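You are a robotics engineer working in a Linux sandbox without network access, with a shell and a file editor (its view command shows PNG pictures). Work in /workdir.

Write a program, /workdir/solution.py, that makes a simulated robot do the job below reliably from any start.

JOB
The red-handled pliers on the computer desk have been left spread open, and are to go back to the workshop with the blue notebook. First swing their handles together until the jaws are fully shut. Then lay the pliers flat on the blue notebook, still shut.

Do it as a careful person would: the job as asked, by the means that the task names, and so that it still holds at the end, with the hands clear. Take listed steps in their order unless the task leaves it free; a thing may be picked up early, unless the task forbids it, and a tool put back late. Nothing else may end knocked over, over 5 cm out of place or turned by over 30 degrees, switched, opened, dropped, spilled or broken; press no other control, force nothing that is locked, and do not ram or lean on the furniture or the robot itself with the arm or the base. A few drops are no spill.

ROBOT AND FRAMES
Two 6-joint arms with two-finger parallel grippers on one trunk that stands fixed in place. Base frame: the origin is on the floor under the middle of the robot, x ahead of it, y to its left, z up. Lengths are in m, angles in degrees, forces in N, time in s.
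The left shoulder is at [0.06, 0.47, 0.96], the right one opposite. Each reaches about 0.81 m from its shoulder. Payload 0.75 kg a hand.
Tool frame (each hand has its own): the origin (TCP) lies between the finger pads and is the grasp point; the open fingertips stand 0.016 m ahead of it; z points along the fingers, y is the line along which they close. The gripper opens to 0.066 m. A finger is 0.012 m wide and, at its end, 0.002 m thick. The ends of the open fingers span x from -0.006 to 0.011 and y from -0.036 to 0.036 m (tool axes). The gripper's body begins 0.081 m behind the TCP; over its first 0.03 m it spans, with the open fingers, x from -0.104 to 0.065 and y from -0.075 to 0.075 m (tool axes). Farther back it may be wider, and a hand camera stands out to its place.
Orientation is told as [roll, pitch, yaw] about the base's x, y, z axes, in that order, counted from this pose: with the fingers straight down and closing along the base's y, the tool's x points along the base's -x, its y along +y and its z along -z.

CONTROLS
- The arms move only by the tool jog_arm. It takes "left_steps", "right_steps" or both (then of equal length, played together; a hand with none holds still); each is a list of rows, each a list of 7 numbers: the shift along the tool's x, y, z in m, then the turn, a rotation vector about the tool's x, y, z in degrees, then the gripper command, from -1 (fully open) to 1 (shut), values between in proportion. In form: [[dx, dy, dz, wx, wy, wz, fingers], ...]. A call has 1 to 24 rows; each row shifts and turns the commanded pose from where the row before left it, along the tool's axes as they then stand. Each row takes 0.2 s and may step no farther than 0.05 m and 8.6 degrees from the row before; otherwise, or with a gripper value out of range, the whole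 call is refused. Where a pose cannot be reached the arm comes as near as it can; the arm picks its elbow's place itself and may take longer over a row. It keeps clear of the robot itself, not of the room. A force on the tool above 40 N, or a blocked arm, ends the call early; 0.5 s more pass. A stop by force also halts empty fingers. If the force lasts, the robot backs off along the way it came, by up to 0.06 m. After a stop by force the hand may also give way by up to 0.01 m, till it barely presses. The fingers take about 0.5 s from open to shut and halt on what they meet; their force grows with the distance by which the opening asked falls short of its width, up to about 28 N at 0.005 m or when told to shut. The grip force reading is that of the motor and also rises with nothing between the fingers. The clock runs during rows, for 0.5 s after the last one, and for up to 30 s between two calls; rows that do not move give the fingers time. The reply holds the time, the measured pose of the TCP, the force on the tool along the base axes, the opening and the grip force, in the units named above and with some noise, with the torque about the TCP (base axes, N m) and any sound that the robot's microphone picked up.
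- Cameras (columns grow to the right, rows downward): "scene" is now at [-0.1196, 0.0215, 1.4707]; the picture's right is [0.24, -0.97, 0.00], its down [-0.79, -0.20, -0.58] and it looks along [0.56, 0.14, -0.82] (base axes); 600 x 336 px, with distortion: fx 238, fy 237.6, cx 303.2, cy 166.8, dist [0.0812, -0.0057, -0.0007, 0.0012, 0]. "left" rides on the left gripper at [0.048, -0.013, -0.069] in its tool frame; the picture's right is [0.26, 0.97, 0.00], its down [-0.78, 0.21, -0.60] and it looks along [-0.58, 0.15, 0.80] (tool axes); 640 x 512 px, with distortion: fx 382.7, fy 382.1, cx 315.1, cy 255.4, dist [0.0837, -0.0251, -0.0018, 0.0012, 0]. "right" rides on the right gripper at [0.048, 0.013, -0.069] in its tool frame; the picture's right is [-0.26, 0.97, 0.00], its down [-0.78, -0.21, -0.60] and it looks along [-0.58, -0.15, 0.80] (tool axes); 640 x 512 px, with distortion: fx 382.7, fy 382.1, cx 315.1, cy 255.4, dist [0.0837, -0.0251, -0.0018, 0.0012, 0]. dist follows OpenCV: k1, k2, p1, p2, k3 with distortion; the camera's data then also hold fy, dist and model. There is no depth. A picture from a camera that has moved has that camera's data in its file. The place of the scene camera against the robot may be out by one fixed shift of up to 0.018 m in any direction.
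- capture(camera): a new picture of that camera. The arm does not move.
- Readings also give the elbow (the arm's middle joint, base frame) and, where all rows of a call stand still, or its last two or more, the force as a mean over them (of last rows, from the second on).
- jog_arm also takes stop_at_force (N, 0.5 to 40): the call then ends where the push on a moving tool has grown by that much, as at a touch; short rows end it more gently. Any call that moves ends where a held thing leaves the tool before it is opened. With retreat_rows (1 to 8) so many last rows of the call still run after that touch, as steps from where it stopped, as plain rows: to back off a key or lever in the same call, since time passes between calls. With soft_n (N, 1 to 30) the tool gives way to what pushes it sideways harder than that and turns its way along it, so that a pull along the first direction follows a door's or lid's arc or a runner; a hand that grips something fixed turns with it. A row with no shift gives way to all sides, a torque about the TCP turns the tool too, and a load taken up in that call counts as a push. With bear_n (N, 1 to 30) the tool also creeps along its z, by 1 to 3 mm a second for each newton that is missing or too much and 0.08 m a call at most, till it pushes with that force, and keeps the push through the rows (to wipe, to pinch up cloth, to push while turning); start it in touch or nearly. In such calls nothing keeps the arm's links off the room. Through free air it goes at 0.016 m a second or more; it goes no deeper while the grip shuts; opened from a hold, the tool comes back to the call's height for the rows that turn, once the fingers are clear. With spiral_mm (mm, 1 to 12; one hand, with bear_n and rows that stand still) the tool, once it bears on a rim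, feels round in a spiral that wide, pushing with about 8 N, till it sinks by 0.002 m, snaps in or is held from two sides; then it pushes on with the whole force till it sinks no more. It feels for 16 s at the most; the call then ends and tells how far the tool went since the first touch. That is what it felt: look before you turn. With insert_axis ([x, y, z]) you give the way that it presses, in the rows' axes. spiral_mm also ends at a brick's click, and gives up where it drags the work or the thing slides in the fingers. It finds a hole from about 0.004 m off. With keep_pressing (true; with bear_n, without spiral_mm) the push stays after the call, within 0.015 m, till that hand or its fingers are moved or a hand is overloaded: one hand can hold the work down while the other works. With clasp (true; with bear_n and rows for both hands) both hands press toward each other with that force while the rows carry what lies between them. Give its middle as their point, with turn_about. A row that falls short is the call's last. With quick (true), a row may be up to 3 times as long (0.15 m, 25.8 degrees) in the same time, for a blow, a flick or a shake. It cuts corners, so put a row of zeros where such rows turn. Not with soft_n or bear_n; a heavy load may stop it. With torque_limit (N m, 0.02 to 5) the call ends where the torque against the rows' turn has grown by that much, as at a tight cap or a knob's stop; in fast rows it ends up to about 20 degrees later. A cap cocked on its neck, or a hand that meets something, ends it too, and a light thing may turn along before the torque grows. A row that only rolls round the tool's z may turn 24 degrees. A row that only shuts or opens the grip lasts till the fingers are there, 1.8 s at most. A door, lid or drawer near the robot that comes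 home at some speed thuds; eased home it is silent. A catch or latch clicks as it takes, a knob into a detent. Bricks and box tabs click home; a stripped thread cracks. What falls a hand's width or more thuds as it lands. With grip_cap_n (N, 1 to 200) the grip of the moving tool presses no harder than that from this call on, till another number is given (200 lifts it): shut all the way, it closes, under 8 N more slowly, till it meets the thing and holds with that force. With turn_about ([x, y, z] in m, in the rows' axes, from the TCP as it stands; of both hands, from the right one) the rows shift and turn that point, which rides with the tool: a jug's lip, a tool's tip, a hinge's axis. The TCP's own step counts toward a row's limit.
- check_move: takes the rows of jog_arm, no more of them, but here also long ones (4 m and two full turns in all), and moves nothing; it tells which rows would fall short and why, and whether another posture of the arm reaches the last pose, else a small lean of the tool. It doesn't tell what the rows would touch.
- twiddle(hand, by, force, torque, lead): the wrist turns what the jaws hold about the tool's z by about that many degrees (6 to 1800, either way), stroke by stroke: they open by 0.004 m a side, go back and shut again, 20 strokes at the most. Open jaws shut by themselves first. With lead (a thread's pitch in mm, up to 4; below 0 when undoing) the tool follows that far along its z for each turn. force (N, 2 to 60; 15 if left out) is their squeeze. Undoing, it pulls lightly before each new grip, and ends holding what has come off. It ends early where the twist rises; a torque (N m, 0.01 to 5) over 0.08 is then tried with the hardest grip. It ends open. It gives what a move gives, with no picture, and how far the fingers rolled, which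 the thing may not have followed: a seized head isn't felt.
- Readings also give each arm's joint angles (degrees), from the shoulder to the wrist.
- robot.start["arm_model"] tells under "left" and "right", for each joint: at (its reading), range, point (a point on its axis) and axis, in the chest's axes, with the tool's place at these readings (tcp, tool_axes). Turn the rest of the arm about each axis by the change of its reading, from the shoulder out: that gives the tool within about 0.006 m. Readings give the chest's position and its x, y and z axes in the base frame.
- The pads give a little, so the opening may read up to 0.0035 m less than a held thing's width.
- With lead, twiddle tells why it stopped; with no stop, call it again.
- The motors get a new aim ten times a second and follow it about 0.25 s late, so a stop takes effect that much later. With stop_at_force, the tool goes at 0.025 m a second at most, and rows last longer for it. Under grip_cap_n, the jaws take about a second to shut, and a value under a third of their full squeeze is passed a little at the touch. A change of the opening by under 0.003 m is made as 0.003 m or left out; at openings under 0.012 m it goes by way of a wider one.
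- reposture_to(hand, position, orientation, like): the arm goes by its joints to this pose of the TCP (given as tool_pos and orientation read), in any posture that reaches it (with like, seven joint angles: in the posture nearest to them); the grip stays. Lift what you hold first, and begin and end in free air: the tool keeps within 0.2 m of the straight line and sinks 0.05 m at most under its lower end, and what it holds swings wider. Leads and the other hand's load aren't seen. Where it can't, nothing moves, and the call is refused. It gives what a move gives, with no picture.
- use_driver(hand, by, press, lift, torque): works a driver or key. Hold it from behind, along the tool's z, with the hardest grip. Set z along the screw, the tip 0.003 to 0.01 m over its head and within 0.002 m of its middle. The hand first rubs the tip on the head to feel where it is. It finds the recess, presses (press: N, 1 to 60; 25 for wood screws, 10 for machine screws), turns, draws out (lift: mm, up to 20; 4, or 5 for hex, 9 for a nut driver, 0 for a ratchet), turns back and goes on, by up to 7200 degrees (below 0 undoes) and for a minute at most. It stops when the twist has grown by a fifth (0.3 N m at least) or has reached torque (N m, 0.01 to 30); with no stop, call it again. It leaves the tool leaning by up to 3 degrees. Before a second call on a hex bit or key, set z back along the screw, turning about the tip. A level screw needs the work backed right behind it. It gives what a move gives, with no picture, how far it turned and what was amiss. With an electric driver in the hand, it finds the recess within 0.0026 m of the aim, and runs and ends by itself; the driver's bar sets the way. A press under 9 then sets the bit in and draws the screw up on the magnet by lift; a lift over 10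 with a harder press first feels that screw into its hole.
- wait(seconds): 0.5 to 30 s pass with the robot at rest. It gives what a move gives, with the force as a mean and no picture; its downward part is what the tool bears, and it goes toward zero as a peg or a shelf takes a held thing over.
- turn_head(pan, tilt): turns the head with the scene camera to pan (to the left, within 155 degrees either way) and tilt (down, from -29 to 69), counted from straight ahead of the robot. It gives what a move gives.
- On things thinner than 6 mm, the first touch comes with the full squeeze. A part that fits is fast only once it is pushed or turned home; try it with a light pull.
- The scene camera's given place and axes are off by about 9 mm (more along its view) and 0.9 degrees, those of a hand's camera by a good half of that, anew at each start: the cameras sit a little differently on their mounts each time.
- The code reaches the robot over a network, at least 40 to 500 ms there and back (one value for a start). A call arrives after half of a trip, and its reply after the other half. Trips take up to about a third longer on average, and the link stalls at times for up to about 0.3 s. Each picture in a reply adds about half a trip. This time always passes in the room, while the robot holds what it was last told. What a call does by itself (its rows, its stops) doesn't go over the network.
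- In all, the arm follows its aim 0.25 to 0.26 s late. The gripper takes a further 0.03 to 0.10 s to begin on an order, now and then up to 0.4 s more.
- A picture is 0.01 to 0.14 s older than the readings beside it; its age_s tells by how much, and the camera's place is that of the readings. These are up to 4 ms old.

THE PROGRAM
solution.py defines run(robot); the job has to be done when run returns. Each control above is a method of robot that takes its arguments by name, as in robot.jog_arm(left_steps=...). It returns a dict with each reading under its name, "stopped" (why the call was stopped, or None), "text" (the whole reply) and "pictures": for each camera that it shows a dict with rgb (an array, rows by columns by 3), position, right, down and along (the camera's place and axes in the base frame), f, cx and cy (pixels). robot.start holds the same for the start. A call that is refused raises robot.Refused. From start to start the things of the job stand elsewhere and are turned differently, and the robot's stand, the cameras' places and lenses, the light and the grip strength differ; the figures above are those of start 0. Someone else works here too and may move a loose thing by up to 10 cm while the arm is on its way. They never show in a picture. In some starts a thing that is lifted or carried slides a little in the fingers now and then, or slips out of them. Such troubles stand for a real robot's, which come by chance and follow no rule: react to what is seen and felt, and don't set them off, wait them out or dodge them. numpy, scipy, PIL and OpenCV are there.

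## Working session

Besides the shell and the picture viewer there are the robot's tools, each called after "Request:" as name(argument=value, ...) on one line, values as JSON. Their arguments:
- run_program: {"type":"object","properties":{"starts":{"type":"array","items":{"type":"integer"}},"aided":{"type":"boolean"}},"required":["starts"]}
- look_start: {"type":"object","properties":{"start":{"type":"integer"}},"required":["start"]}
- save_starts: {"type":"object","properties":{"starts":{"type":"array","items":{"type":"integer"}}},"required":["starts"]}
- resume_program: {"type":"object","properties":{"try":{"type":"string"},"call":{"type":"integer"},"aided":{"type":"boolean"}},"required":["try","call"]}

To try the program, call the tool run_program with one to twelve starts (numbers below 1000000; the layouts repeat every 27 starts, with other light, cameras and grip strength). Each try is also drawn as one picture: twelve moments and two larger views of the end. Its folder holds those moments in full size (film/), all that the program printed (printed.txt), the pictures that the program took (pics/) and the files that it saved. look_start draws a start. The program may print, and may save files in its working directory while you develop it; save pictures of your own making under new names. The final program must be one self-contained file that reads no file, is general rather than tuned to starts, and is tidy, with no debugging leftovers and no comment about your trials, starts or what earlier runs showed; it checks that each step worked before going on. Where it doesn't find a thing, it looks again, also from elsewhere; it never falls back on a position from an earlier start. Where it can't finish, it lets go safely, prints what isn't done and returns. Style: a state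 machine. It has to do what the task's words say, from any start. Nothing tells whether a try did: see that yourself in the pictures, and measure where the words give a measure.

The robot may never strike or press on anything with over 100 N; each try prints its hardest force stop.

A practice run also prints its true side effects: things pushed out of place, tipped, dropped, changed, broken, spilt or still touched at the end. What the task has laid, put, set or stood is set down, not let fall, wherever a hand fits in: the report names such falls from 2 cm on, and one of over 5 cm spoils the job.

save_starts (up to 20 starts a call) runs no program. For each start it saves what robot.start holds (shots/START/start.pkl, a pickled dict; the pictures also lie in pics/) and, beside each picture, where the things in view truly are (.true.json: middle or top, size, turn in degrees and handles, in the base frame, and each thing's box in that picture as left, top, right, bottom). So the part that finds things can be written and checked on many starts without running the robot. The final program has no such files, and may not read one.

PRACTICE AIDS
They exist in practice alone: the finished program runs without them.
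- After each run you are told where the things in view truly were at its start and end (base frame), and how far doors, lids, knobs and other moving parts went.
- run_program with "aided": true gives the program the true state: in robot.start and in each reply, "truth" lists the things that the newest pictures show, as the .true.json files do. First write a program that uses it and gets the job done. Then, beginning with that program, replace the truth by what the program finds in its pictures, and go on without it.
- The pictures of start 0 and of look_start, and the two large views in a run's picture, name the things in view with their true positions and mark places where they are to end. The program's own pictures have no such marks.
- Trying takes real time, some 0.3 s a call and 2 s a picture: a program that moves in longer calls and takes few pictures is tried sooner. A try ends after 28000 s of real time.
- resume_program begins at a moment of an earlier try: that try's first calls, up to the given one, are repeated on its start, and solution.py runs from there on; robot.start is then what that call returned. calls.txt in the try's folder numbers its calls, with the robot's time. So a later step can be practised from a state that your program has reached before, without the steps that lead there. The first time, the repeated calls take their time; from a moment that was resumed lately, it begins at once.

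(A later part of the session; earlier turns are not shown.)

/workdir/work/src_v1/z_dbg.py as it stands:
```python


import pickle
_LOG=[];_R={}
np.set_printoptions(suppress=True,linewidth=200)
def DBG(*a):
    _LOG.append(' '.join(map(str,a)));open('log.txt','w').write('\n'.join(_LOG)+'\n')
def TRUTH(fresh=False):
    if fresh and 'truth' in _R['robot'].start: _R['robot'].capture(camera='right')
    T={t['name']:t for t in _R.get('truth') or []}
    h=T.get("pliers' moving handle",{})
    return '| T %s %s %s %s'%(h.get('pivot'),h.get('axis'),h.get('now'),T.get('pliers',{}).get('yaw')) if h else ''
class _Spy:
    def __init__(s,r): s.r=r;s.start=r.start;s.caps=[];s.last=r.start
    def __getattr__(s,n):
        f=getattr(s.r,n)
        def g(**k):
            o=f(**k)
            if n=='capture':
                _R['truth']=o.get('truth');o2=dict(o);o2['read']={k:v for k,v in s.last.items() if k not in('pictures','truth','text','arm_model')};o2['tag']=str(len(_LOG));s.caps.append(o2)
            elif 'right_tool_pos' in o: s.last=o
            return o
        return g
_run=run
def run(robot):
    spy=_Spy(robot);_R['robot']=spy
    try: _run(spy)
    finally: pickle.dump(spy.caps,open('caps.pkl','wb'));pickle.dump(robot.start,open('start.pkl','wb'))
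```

```bash
cd /workdir && cat src/b_arm.py
```

```text
class Kinematics:
    """Joint angles (radians, the six that move) and tool poses of one arm."""

    def __init__(self, model, chest):
        self.moving = [i for i, axis in enumerate(model["axis"]) if np.any(axis)]
        self.home = np.radians(model["at"])[self.moving]
        self.limits = np.radians(model["range"])[self.moving]
        self.joint_axes = unit(np.array(model["axis"])[self.moving])
        self.joint_points = np.array(model["point"])[self.moving] + chest
        self.tcp = np.array(model["tcp"]) + chest
        self.tool = Rotation.from_matrix(np.transpose(model["tool_axes"])).as_matrix()
        self.shoulder, elbow, _, wrist = self.joint_points[1:5]
        self.stretch = np.linalg.norm(elbow - self.shoulder) + np.linalg.norm(wrist - elbow)
        self.hand_length = np.linalg.norm(self.tcp - wrist)

    def pose(self, angles):
        """Place and axes of the tool, and its Jacobian."""
        spin, shift, axes, points = np.eye(3), np.zeros(3), [], []
        steps = turn(self.joint_axes * (angles - self.home)[:, None])
        for axis, point, step in zip(self.joint_axes, self.joint_points, steps):
            axes.append(spin @ axis)
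            points.append(spin @ point + shift)
            spin = spin @ step
            shift = points[-1] - spin @ point
        place = spin @ self.tcp + shift
        return place, spin @ self.tool, np.hstack([np.cross(axes, place - np.array(points)), axes]).T

    def angles(self, place, axes, near):
        angles = near.copy()
        for _ in range(30):
            at, facing, jacobian = self.pose(angles)
            error = np.r_[place - at, Rotation.from_matrix(axes @ facing.T).as_rotvec()]
            if np.abs(error).max() < 2e-5:
                break
            step = np.linalg.solve(jacobian.T @ jacobian + 1e-5 * np.eye(6), jacobian.T @ error)
            angles = np.clip(angles + step / max(1, np.abs(step).max() / 0.3), *self.limits.T)
        return angles


class Stopped(Exception):
    """A move was ended early."""


class Arm:
    """One arm, moved by poses, with the sag and the friction of its soft joints made up for."""

    SAG = np.radians([0.0, -0.93, 0.2, 0.35, -0.15, -0.15])
    PLAY = np.radians([0.15, 1.22, 0.5, 0.2, 0.3, 0.3])

    def __init__(self, robot, side):
        self.robot, self.side, self.reply = robot, side, robot.start
        self.kinematics = Kinematics(robot.start["arm_model"][side], np.array(robot.start["chest position"]))
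        self.lean = np.eye(3)       # turns the tool's axes as read into those that the pictures show
        self.sag, self.play = self.SAG, self.PLAY
        self.aim = self.angles      # the joint angles as commanded
        self.grip = -1.0

    def reading(self, name):
        return np.array(self.reply[f"{self.side}_{name}"], float)

    @property
    def place(self):
        return self.reading("tool_pos")

    @property
    def axes(self):
        return self.lean @ tool_axes(self.reading("orientation"))

    @property
    def opening(self):
        return float(self.reading("opening"))

    @property
    def angles(self):
        near = np.radians(self.reading("joint angles"))[self.kinematics.moving]
        return self.kinematics.angles(self.place, self.lean.T @ self.axes, near)

    def play_rows(self, rows):
        for first in range(0, len(rows), 24):
            self.reply = self.robot.jog_arm(**{f"{self.side}_steps": rows[first:first + 24]})
            if self.reply["stopped"]:
                self.aim = self.angles + self.sag
                raise Stopped(self.reply["stopped"])

    def move(self, place, axes, pace=0.025, touching=False):
        """Goes straight to the pose, by at most pace a row. A move in free air refines sag and play."""
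        start, facing, angles = self.place, self.axes, self.angles
        DBG(_M.append([angles]) or '')
        twist = Rotation.from_matrix(axes @ facing.T).as_rotvec()
        count = int(max(np.linalg.norm(place - start) / pace, np.linalg.norm(twist) / (5 * pace))) + 1
        aims, way = [self.aim], np.zeros(6)
        for part in np.linspace(0, 1, count + 1)[1:]:
            reached = self.kinematics.angles(start + part * (place - start),
                                             self.lean.T @ turn(part * twist) @ facing, angles)
            way = np.clip(way + (reached - angles) / np.radians(0.1), -1, 1)
            angles = reached
            aims.append(angles + self.sag + self.play * way)
        aims += [aims[-1]] * 3 + [angles + self.sag]
        poses = [self.kinematics.pose(aim)[:2] for aim in aims]
        rows = []
        for (here, along), (there, next_along) in zip(poses, poses[1:]):
            spin = Rotation.from_matrix(along.T @ next_along).as_rotvec()
            parts = int(max(np.linalg.norm(there - here) / 0.048, np.degrees(np.linalg.norm(spin)) / 8.4)) + 1
            for i in range(parts):
                shift = (there - here) @ along @ turn(spin * i / parts) / parts
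                rows.append([*map(float, shift), *map(float, np.degrees(spin) / parts), self.grip])
        self.aim = aims[-1]
        self.play_rows(rows)
        DBG(_M[-1].extend([angles, self.angles, way, self.sag, self.play, touching, self.side, count, self.grip]) or '')
        if not touching:
            miss = angles - self.angles
            self.sag = self.sag + 0.55 * miss
            self.play = np.clip(self.play + 0.35 * miss * way, 0, 1.5 * self.PLAY + 0.003)
        DBG('   move', place.round(3), 'off', ((self.place - place) * 1000).round(1), np.degrees(Rotation.from_matrix(self.axes @ axes.T).as_rotvec()).round(1))

    def settle(self, place, axes, pace=0.025):
        """Moves to the pose, again if need be, till the reading is within a few millimetres."""
        for _ in range(3):
            if np.linalg.norm(self.place - place) > 0.004:
                self.move(place, axes, pace)

    def set_opening(self, opening, rows=1):
        """Moves the fingers to that opening, evenly over so many rows."""
        grips = np.linspace(1 - 2 * self.opening / FULL_OPENING, 1 - 2 * opening / FULL_OPENING, rows + 1)[1:]
        self.grip = float(np.clip(grips[-1], -1, 1))
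        self.play_rows([[0.0] * 6 + [float(g)] for g in np.clip([*grips, self.grip, self.grip], -1, 1)])
```

```bash
cd /workdir && cat src/c_job.py
```

```text
class State(Enum):
    PREPARE = auto()
    SEARCH = auto()
    SURVEY = auto()
    SHUT = auto()
    GRASP = auto()
    LIFT = auto()
    CARRY = auto()
    LAY_DOWN = auto()
    BACK_OFF = auto()
    GIVE_UP = auto()
    DONE = auto()


MOST_VISITS = {State.SEARCH: 8, State.SURVEY: 40, State.SHUT: 10, State.GRASP: 15, State.CARRY: 30, State.BACK_OFF: 20}

# Where to look from.
DESK_MIDDLE, DESK_REACH = np.array([0.5, -0.1, 0.762]), 0.36
LEFT_PARK, RIGHT_PARK = np.array([0.30, 0.25, 1.07]), np.array([0.36, -0.40, 1.02])
HEAD_LOOKOUTS = [(-10, 50), (-30, 50), (15, 50)]
HAND_LOOKOUTS = np.array([[0.42, -0.25, 1.02], [0.28, -0.20, 1.02], [0.36, -0.05, 1.02]])

# The doubt of a guess at the pliers: place, turn and spread.
ROUGH = np.array([0.03, 0.03, 0.012, 0.06, 0.06, 0.3, 0.2])
CLOSE = np.array([0.01, 0.01, 0.005, 0.02, 0.02, 0.1, 0.3])
HELD = np.array([0.003, 0.003, 0.0006, 0.02, 0.02, 0.03, 0.003])

# The hand at the pliers: its camera is on the side of the jaws, and a positive tilt leans it over them.
FACING_HANDLES = level(np.pi) @ FINGERS_DOWN
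SHUT_TILT, CARRY_TILT = np.radians([-10, 15])
TILTS = np.radians(np.arange(-15, 31, 2.5))
MOST_ROLL, MOST_LEAN = np.radians([168, 7])
TIP_DEPTH = 0.0045          # of the fingertips, under the middle plane of the pliers
FINGER_EDGE = 0.007         # from the middle of a fingertip to the edge that meets the handle
SQUEEZE_WIDTH = 0.058       # of the handles, where the fingers meet them
GRASP_OPENING, EMPTY_OPENING = 0.038, 0.008

CARRY_HEIGHT, LEAST_LIFT = 0.032, 0.02
CARRY_PITCH = np.radians(2)
SHUT_WITHIN = np.radians(2)
MOST_OVERHANG = 0.006


class Job:
    """Shuts the pliers and lays them on the notebook; each state is a method that returns the next."""

    def __init__(self, robot):
        self.robot = robot
        self.arm, self.idle_arm = Arm(robot, "right"), Arm(robot, "left")
        self.mount = None               # the hand camera's place and axes in the tool frame
        self.pliers = None              # as last measured
        self.held = None                # the pliers in the tool frame, while they are in the fingers
        self.notebook = None            # as the scene camera sees it
        self.scene_shift = np.zeros(3)  # from where the scene camera sees a thing to where the hand finds it
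        self.first_height = None        # of the joint, before it was first lifted
        self.carry_height = None
        self.is_shut = self.is_laid = False

    # Looking

    def scene_view(self):
        return View(self.robot.capture(camera="scene")["pictures"]["scene"])

    def hand_picture(self):
        return self.robot.capture(camera="right")["pictures"]["right"]

    def hand_view(self):
        place, axes = self.arm.place, self.arm.axes
        shadows = [planes @ axes.T for planes in finger_shadows(self.mount[0], self.arm.opening)]
        return View(self.hand_picture(), place + axes @ self.mount[0], axes @ self.mount[1], shadows)

    def lookouts(self):
        """Views of the desk, each from another place."""
        yield self.scene_view()
        self.swing_to(RIGHT_PARK, FINGERS_DOWN)
        for pan, tilt in HEAD_LOOKOUTS:
            self.robot.turn_head(pan=pan, tilt=tilt)
            yield self.scene_view()
        for place in HAND_LOOKOUTS:
            self.swing_to(place, FINGERS_DOWN)
            yield self.hand_view()

    def note(self, pliers):
        """Keeps the measured pose. Till they are first lifted the pliers lie flat, and so show the tool's true lean."""
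        righting = np.eye(3)
        if self.first_height is None:
            lean = Rotation.from_matrix(turn(np.cross(pliers.axes[:, 2], UP)) @ self.arm.lean).as_rotvec()
            righting = turn(lean / max(1, np.linalg.norm(lean) / MOST_LEAN)) @ self.arm.lean.T
            self.arm.lean = righting @ self.arm.lean
        tool = self.arm.place
        self.pliers = Pliers(tool + righting @ (pliers.place - tool), righting @ pliers.axes, pliers.spread)

    def track(self):
        """Measures the lying pliers anew; False if they aren't about where they were."""
        view = self.hand_view()
        pliers = (fit_pliers(view, [self.pliers], CLOSE)
                  or fit_pliers(view, [spot_pliers(view, self.pliers.place, 0.16)[0]], ROUGH))
        DBG('  track', SHOW(self, pliers))
        if pliers is None:
            return False
        stayed = pliers.near(self.pliers, 0.03)
        self.note(pliers)
        return stayed

    def in_hand(self):
        return Pliers(self.arm.place + self.arm.axes @ self.held.place, self.arm.axes @ self.held.axes, 0.0)

    def take_as_held(self, pliers):
        self.pliers = pliers
        self.held = Pliers((pliers.place - self.arm.place) @ self.arm.axes, self.arm.axes.T @ pliers.axes, 0.0)

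    def check_hold(self):
        """Measures how the pliers sit in the fingers, where they may have slid; False if they aren't there."""
        if self.arm.opening < EMPTY_OPENING:
            return False
        held = self.in_hand()
        guesses = [replace(held, place=held.place + slide * held.axes[:, 0]) for slide in (0, -0.005, 0.005, -0.01, 0.01)]
        pliers = fit_pliers(self.hand_view(), guesses, HELD)
        DBG('  hold', self.arm.opening, self.arm.reading('grasp_force'), SHOW(self, pliers))
        if pliers is not None:
            self.take_as_held(pliers)
        return pliers is not None

    def match_scene(self, view):
        """Learns the scene camera's error from where it sees the pliers that the hand has just measured."""
        seen, score = spot_pliers(view, self.pliers.between_handles, 0.2)
        DBG('  match', (self.pliers.between_handles - seen.between_handles).round(4), round(score, 2), np.degrees(seen.heading).round())
        if score > 0.8 and seen.near(self.pliers, 0.06):
            self.scene_shift = (self.pliers.between_handles - seen.between_handles) * [1, 1, 0]

    def notebook_moved(self, view):
        """Looks at the notebook again and keeps its new place, if it has one."""
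        known = self.notebook
        self.notebook, _ = spot_notebook(view, known.middle, 0.3, known)
        return self.notebook is not known

    def lies_on_notebook(self, view, pliers):
        """Whether the cover lies under all of the pliers; if not, corrects the notebook's place by the hand's view."""
        under, score = spot_notebook(view.from_frame(pliers.place, pliers.axes), -REST_HEIGHT * UP, 0.25)
        DBG('  margin', round(under.margin(OUTLINE).min(), 4), round(score, 2))
        if score < 0.3:
            return False
        if under.margin(OUTLINE).min() > -MOST_OVERHANG:
            return True
        self.notebook_moved(self.scene_view())
        shift = (pliers.place + pliers.axes @ under.middle - self.notebook.middle) * [1, 1, 0]
        if np.linalg.norm(shift) < 0.06:
            self.scene_shift = shift
        return False

    # Moving

    def bearing(self, place):
        reach = place - self.arm.kinematics.shoulder
        return np.arctan2(reach[1], reach[0])

    def roll(self, place, axes):
        """How far the wrist is turned from the middle of its range at that pose."""
        return wrap(np.arctan2(-axes[0, 1], axes[1, 1]) - self.bearing(place))

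    def slack(self, place, axes):
        """How much farther the wrist could reach than that pose needs."""
        kinematics = self.arm.kinematics
        wrist = place - kinematics.hand_length * axes[:, 2]
        return kinematics.stretch - np.linalg.norm(wrist - kinematics.shoulder, axis=-1)

    def swing_to(self, place, axes, pace=0.025):
        """Moves to the pose, turning about the vertical the way that the wrist allows."""
        start, facing = self.arm.place, self.arm.axes
        angle = self.roll(place, axes) - self.roll(start, facing) + self.bearing(place) - self.bearing(start)
        if abs(angle) > 2.5:
            self.arm.move((start + place) / 2, level(angle / 2) @ facing, pace)
        self.arm.move(place, axes, pace)

    def pose_over(self, along, back, tilt):
        """Tool pose with the fingertips so far back from a spot along the pliers, as near to tilt as reach allows."""
        tips = self.pliers.place + along * self.pliers.axes[:, 0] - TIP_DEPTH * UP
        upright = level(self.pliers.heading) @ FACING_HANDLES
        roll = self.roll(tips, upright)
        upright = level(np.clip(roll, -MOST_ROLL, MOST_ROLL) - roll) @ upright
        poses = [(tips - axes @ [np.mean(TIP_X), 0, TIP_Z + back], axes)
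                 for axes in upright @ turn(np.outer(TILTS, [0, -1, 0]))]
        lack = np.array([max(0, 0.015 - self.slack(*pose)) for pose in poses])
        return poses[np.argmin(np.abs(TILTS - tilt) + 50 * lack)]

    def straddle(self, along, tilt, opening):
        """Brings the fingers down on both sides of that spot of the pliers, by sight; False if that fails."""
        self.arm.move(*self.pose_over(along + 0.025, 0.045, tilt))
        if not self.track():
            return False
        for _ in range(3):
            self.arm.move(*self.pose_over(along, 0.022, tilt))
            if not self.track():
                return False
            if np.linalg.norm(self.pose_over(along, 0.022, tilt)[0] - self.arm.place) < 0.004:
                break
        if opening < FULL_OPENING:
            self.arm.set_opening(opening)
        place, axes = self.pose_over(along, 0.0, tilt)
        for _ in range(3):
            self.arm.move(place, axes, pace=0.008)
            miss = self.arm.place - place
            if np.linalg.norm(miss) < 0.002 or miss[2] > 0.006:
                break
        return np.abs(miss).max() < 0.006

    def plan_spot(self):
        """Tool pose that has the pliers over the notebook, well inside its edges and within reach."""
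        notebook = replace(self.notebook, middle=self.notebook.middle + self.scene_shift)
        steps = np.arange(-0.06, 0.0601, 0.004)
        shifts = np.stack(np.meshgrid(steps, steps, [0.0]), -1).reshape(-1, 3)
        middles = np.r_[notebook.middle[:2], self.carry_height] + shifts
        best = (np.inf, None, None)
        for heading in self.bearing(notebook.middle) + np.pi + np.radians(np.arange(-100, 101, 4)):
            joints = middles - OUTLINE_MIDDLE * level(heading)[:, 0]
            places, axes = self.carrying(joints, heading)
            margin = notebook.margin(joints[:, None] + OUTLINE @ level(heading).T).min(1)
            slack = self.slack(places, axes)
            cost = (0.15 * np.linalg.norm(shifts, axis=1) + 0.002 * abs(wrap(heading - self.pliers.heading)) - margin
                    + 0.5 * np.maximum(0.03 - slack, 0) + 10 * np.maximum(0.012 - slack, 0))
            i = cost.argmin()
            if cost[i] < best[0]:
                best = (cost[i], places[i], axes)
                DBG(_R.update(plan=(joints[i].round(3), np.degrees(heading).round(), margin[i].round(3), slack[i].round(3))) or '')
        DBG('  plan', *_R['plan'])
        return best[1:]

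    def carrying(self, joint, heading):
        """Tool pose that holds the pliers there, with the handles a little raised."""
        axes = level(heading) @ turn([0, CARRY_PITCH, 0]) @ self.held.axes.T
        return joint - axes @ self.held.place, axes

    def set_down(self):
        """Lowers what is held till something bears it; False if nothing does."""
        start, axes = self.arm.place, self.arm.axes
        for depth in np.arange(0.01, 0.06, 0.005):
            before = self.arm.place[2]
            self.arm.move(start - depth * UP, axes, pace=0.005, touching=True)
            if self.arm.place[2] > max(start[2] - depth + 0.004, before - 0.0025):
                self.arm.move(self.arm.place, self.arm.axes, touching=True)
                DBG('  down', round(start[2] - self.arm.place[2], 4), TRUTH(True))
                return True
        return False

    def let_go(self):
        """Opens the fingers and draws them straight up."""
        if self.held is not None:
            self.pliers, self.held = self.in_hand(), None
        self.arm.set_opening(min(self.arm.opening + 0.016, FULL_OPENING), rows=4)
        self.arm.move(self.arm.place + 0.04 * UP, self.arm.axes, pace=0.01)
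        self.arm.set_opening(FULL_OPENING)

    # States

    def prepare(self):
        """Clears the view and finds how the hand camera sits, from the fingers before several backgrounds."""
        self.idle_arm.move(LEFT_PARK, FINGERS_DOWN)
        start = self.robot.start
        pictures = [start["pictures"]["right"]]
        given = View(pictures[0]).from_frame(np.array(start["right_tool_pos"]), tool_axes(start["right_orientation"]))
        for place in HAND_LOOKOUTS:
            self.swing_to(place, FINGERS_DOWN)
            pictures.append(self.hand_picture())
            *self.mount, share = calibrate_mount(pictures, given.place, given.axes)
            DBG('mount', ((self.mount[0] - given.place) @ given.axes).round(4), round(share, 2), _R.update(mount=self.mount) or '')
            if share > 0.85:
                break
        return State.SEARCH

    def search(self):
        """Finds the pliers and the notebook roughly."""
        pliers = notebook = None
        for view in self.lookouts():
            seen, score = spot_pliers(view, DESK_MIDDLE, DESK_REACH)
            DBG('  scene', seen.place.round(3), np.degrees(seen.heading).round(), round(score, 2))
            pliers = seen if score > 0.6 else pliers
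            seen, score = spot_notebook(view, DESK_MIDDLE, DESK_REACH)
            notebook = seen if score > 0.45 else notebook
            if pliers and notebook:
                self.pliers, self.notebook = pliers, notebook
                return State.SURVEY
        print("Can't find the", "notebook." if pliers else "pliers.")
        return State.GIVE_UP

    def survey(self):
        """Measures the pliers from above and decides what is left to do."""
        expected = self.pliers
        self.swing_to(*self.pose_over(0.05, 0.125, 0.0))
        view = self.hand_view()
        guess, score = spot_pliers(view, expected.place, 0.2)
        DBG('  spot', guess.place.round(3), np.degrees(guess.heading).round(), round(score, 2))
        if score < 0.3:
            return State.SEARCH
        pliers = fit_pliers(view, [guess], ROUGH)
        DBG('  survey', SHOW(self, pliers))
        if pliers is None:
            self.pliers = guess
            return State.SEARCH if guess.near(expected, 0.01) else State.SURVEY
        self.note(pliers)
        if not pliers.near(expected, 0.04):
            return State.SURVEY
        if self.first_height is None:
            self.match_scene(self.scene_view())
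        self.is_shut = pliers.spread < SHUT_WITHIN
        self.is_laid = self.is_laid and self.is_shut and self.lies_on_notebook(view, pliers)
        return State.DONE if self.is_laid else State.GRASP if self.is_shut else State.SHUT

    def shut(self):
        """Squeezes the handles together, as far from the joint as the fingers span them."""
        x, y = handle_edge(self.pliers.spread)
        contact = np.interp(SQUEEZE_WIDTH / 2, y, x)
        if not self.straddle(contact + FINGER_EDGE, SHUT_TILT, FULL_OPENING):
            return State.BACK_OFF
        x, y = handle_edge(0.0)
        self.arm.set_opening(2 * np.interp(-contact, -x, y) - 0.008, rows=15)
        DBG('  squeeze', round(contact, 4), self.arm.opening, self.arm.reading('grasp_force'), TRUTH(True))
        self.let_go()
        return State.SURVEY

    def grasp(self):
        """Takes the pliers by their joint, which keeps them shut."""
        if not self.straddle(0.0, CARRY_TILT, GRASP_OPENING):
            return State.BACK_OFF
        self.arm.set_opening(0.0, rows=8)
        left = -self.arm.axes[:, 1]     # the pads turn the joint square to themselves
        up = unit(np.cross(self.pliers.axes[:, 0], left))
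        self.take_as_held(Pliers(self.pliers.place, np.column_stack([np.cross(left, up), left, up]), 0.0))
        return State.LIFT if self.check_hold() else State.BACK_OFF

    def lift(self):
        """Raises the pliers just enough to clear the notebook."""
        joint = self.pliers.place
        self.first_height = self.first_height or joint[2]
        self.carry_height = max(self.first_height + CARRY_HEIGHT, joint[2] + LEAST_LIFT)
        self.arm.settle(*self.carrying(np.r_[joint[:2], self.carry_height], self.pliers.heading), pace=0.01)
        return State.CARRY if self.check_hold() else State.BACK_OFF

    def carry(self):
        """Takes the pliers one leg nearer to the notebook, and checks on both."""
        place, axes = self.plan_spot()
        far = np.linalg.norm(place - self.arm.place) > 0.12
        if far:
            self.swing_to(self.arm.place + 0.65 * (place - self.arm.place), axes)
        else:
            self.swing_to(place, axes, pace=0.015)
            self.arm.settle(place, axes)
        if not self.check_hold():
            return State.BACK_OFF
        if far:
            return State.CARRY
        view = self.scene_view()
        self.match_scene(view)
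        return State.CARRY if self.notebook_moved(view) else State.LAY_DOWN

    def lay_down(self):
        """Lowers the pliers till the notebook bears them, and only then lets go."""
        self.arm.settle(*self.plan_spot(), pace=0.01)
        if not self.set_down():
            return State.BACK_OFF
        self.let_go()
        self.is_laid = True
        return State.SURVEY

    def back_off(self):
        """Frees the hand after a step that failed, putting down what it holds."""
        if self.held is not None and self.arm.opening > EMPTY_OPENING:
            self.set_down()
        self.let_go()
        if self.pliers is None:
            return State.SEARCH if self.mount else State.PREPARE
        if self.first_height is not None:
            self.pliers.place[2] = min(self.pliers.place[2], self.first_height + REST_HEIGHT)
        return State.SURVEY

    def give_up(self):
        for _ in range(3):
            with suppress(Stopped, self.robot.Refused):
                self.back_off()
                break
        if not self.is_shut:
            print("Not done: the pliers aren't seen to be shut.")
        print("Not done: the pliers aren't seen to lie flat on the notebook.")
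        return State.DONE


def run(robot):
    job = Job(robot)
    state, visits = State.PREPARE, Counter()
    while state is not State.DONE:
        visits[state] += 1
        if visits[state] > MOST_VISITS.get(state, np.inf):
            state = State.GIVE_UP
        DBG(state, job.arm.reply['time'])
        try:
            state = getattr(job, state.name.lower())()
        except (Stopped, robot.Refused) as reason:
            print(f"{state.name}: {reason}")
            DBG('STOPPED', reason)
            state = State.BACK_OFF
```

```bash
cd /workdir && cat work/rp.py work/t10.py work/t11.py src/z_dbg.py work/sum.py; ls runs
```

```text
"""replay helpers"""
import sys,pickle,cv2,numpy as np
src=''.join(open('/workdir/src/'+f).read() for f in('a_vis.py','b_arm.py','c_job.py'))
import types
S=types.ModuleType('S');sys.modules['S']=S
S.DBG=lambda *a:None
S._M=[];S._R={}
exec(src,S.__dict__)
np.set_printoptions(suppress=True,linewidth=200,precision=4)
def load(run):
    caps=pickle.load(open(run+'/caps.pkl','rb'));st=pickle.load(open(run+'/start.pkl','rb'))
    return caps,st
def mount(caps,st,idx=()):
    pics=[st['pictures']['right']]+[caps[i]['pictures']['right'] for i in idx]
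    g=S.View(pics[0]);ax=S.tool_axes(st['right_orientation'])
    nom=(g.place-st['right_tool_pos'])@ax,ax.T@g.axes
    p,a,sh=S.calibrate_mount(pics,*nom)
    return p,a,sh,nom
def toolview(cap,m):
    """view in the tool frame"""
    return S.View(cap['pictures']['right'],m[0],m[1],S.finger_shadows(m[0],cap['read']['right_opening']))
def overlay(view,pl,slack=0.002,opening=None,scale=2,gamma=0.6):
    im=cv2.resize(np.ascontiguousarray((255*(view.rgb[:,:,::-1]/255.)**gamma).astype(np.uint8)),None,fx=scale,fy=scale)
    P=lambda uv:tuple(int(v) for v in (np.clip(uv,-3000,3000)+0.5)*scale)
    if pl is not None:
        pts,_=S.pliers_marks(pl,view.place);t,n,f,s=S.measure_pliers(view,pl,slack)
        for uv,tt,ff,ss in zip(view.project(pts),t,f,s):
            cv2.circle(im,P(uv),3,(0,255,0) if ss else (255,0,255),1)
            if ff: cv2.circle(im,P(tt),2,(0,255,255),-1)
    if opening is not None:
        for fg in S.finger_edges(opening):
            for a,r,_ in fg: cv2.line(im,P(view.project(a)),P(view.project(a+r)),(255,255,0),1)
    return im
from rp import *
import glob
ax=(S.FACING_HANDLES@S.turn([0,-np.radians(15),0])).T
last=[None]
S.DBG=lambda *a:last.__setitem__(0,a[1])
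res=[]
for run in sorted(glob.glob('../runs/01[1-6]_*')):
    caps,st=load(run);m=pickle.load(open(run+'/mount.pkl','rb'));prev=None;n=0
    for i,c in enumerate(caps):
        if 'right' in c['pictures'] and 0.020<c['read']['right_opening']<0.025:
            v=toolview(c,m)
            p,sh=S.refine_pliers(v,S.Pliers(np.array([0.001,-0.0006,0.0118]),ax,0.0),S.HELD*[1,1,2,1,1,1,1])
            res.append((last[0][1][0],sh,run,i,v,p,last[0]))
sel=[];seen=set()
for key in (lambda r:r[0],lambda r:r[1]):
    k=0
    for r in sorted(res,key=key):
        if r[2] in seen: continue
        seen.add(r[2]);sel.append(r);k+=1
        if k==4:break
ims=[]
for r in sel:
    print(r[2],r[3],round(r[1],2),r[6]);ims.append(cv2.resize(overlay(r[4],r[5])[100:900,350:950],(390,520)))
cv2.imwrite('a.png',np.vstack([np.hstack(ims[:4]),np.hstack(ims[4:])]))
from rp import *
import glob
from multiprocessing import Pool
ax=(S.FACING_HANDLES@S.turn([0,-np.radians(15),0])).T
last=[None]
S.DBG=lambda *a:last.__setitem__(0,a[1])
def f(run):
    res=[]
    caps,st=load(run);m=pickle.load(open(run+'/mount.pkl','rb'));prev=None
    for i,c in enumerate(caps):
        if 'right' in c['pictures'] and 0.020<c['read']['right_opening']<0.025:
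            v=toolview(c,m)
            g=S.Pliers(np.array([0.001,-0.0006,0.0118]),ax,0.0)
            p,sh=S.refine_pliers(v,g,S.HELD*[1,1,2,1,1,1,1]);l=last[0]
            bad=[]
            for d in(-0.02,-0.012,0.012,0.02):
                q,s2=S.refine_pliers(v,S.replace(g,place=g.place+d*ax[:,0]),S.HELD)
                if np.linalg.norm(q.place-p.place)>0.004: bad.append(s2)
            res.append((round(sh,2),l[1][0],run[8:],i,l,max(bad+[0])))
    return res
R=sum(Pool(4).map(f,sorted(glob.glob('../runs/01[1-6]_*'))),[])
print(len(R));print(*sorted(R)[:10],sep='\n');print(sorted(r[1] for r in R)[:20]);print(np.sort([r[-1] for r in R])[-15:])


import pickle
_LOG=[];_R={};_M=[]
np.set_printoptions(suppress=True,linewidth=200)
def SHOW(j,p):
    if p is None: return 'NONE '+TRUTH()
    return '%s h%.1f z%s s%.1f tool%s lean%s %s'%(p.place.round(4),np.degrees(p.heading),p.axes[:2,2].round(3),np.degrees(p.spread),((p.place-j.arm.place)@j.arm.axes*1000).round(1),np.degrees(Rotation.from_matrix(j.arm.lean).as_rotvec()).round(1),TRUTH())
def DBG(*a):
    if a==('',): return
    _LOG.append(' '.join(map(str,a)));open('log.txt','w').write('\n'.join(_LOG)+'\n')
def TRUTH(fresh=False):
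    if fresh and 'truth' in _R['robot'].start: _R['robot'].capture(camera='right')
    T={t['name']:t for t in _R.get('truth') or []}
    h=T.get("pliers' moving handle",{})
    return '| T %s %s %s %s'%(h.get('pivot'),h.get('axis'),h.get('now'),T.get('pliers',{}).get('yaw')) if h else ''
class _Spy:
    def __init__(s,r): s.r=r;s.Refused=r.Refused;s.start=r.start;s.caps=[];s.last=r.start
    def __getattr__(s,n):
        f=getattr(s.r,n)
        def g(**k):
            o=f(**k)
            if n=='capture':
                _R['truth']=o.get('truth');o2=dict(o);o2['read']={k:v for k,v in s.last.items() if k not in('pictures','truth','text','arm_model')};o2['tag']=str(len(_LOG));s.caps.append(o2)
            elif 'right_tool_pos' in o: s.last=o
            return o
        return g
_run=run
def run(robot):
    spy=_Spy(robot);_R['robot']=spy
    try: _run(spy)
    finally: pickle.dump(spy.caps,open('caps.pkl','wb'));pickle.dump(robot.start,open('start.pkl','wb'));pickle.dump(_M,open('moves.pkl','wb'));pickle.dump(_R.get('mount'),open('mount.pkl','wb'))
import sys,glob,re
for d in sorted(sum([glob.glob(f'/workdir/runs/{a}_*') for a in sys.argv[1:]],[])):
    try: L=open(d+'/log.txt').read().split('\n')
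    except: continue
    st=' '.join(l.split()[0][6:10] for l in L if l.startswith('State'))
    print('==',d.split('/')[-1],st)
    for l in L:
        if re.match(r'mount|STOP|  (squeeze|margin|down|plan)',l) or 'NONE' in l: print('  ',l.strip()[:150])
003_start0
004_start0
005_start0
006_start0
007_start0
007_start12
007_start5
008_start5
009_start0
009_start12
009_start5
010_start1
010_start10
010_start11
010_start2
010_start3
010_start4
010_start6
010_start7
010_start8
010_start9
011_start1
011_start10
011_start12
011_start3
011_start9
012_start13
012_start14
012_start15
012_start16
012_start17
012_start18
012_start19
013_start20
013_start21
013_start22
013_start23
013_start24
013_start25
013_start26
013_start27
014_start0
014_start2
014_start3
015_start1
015_start5
015_start6
015_start7
016_start0
016_start1
016_start2
016_start3
016_start4
```

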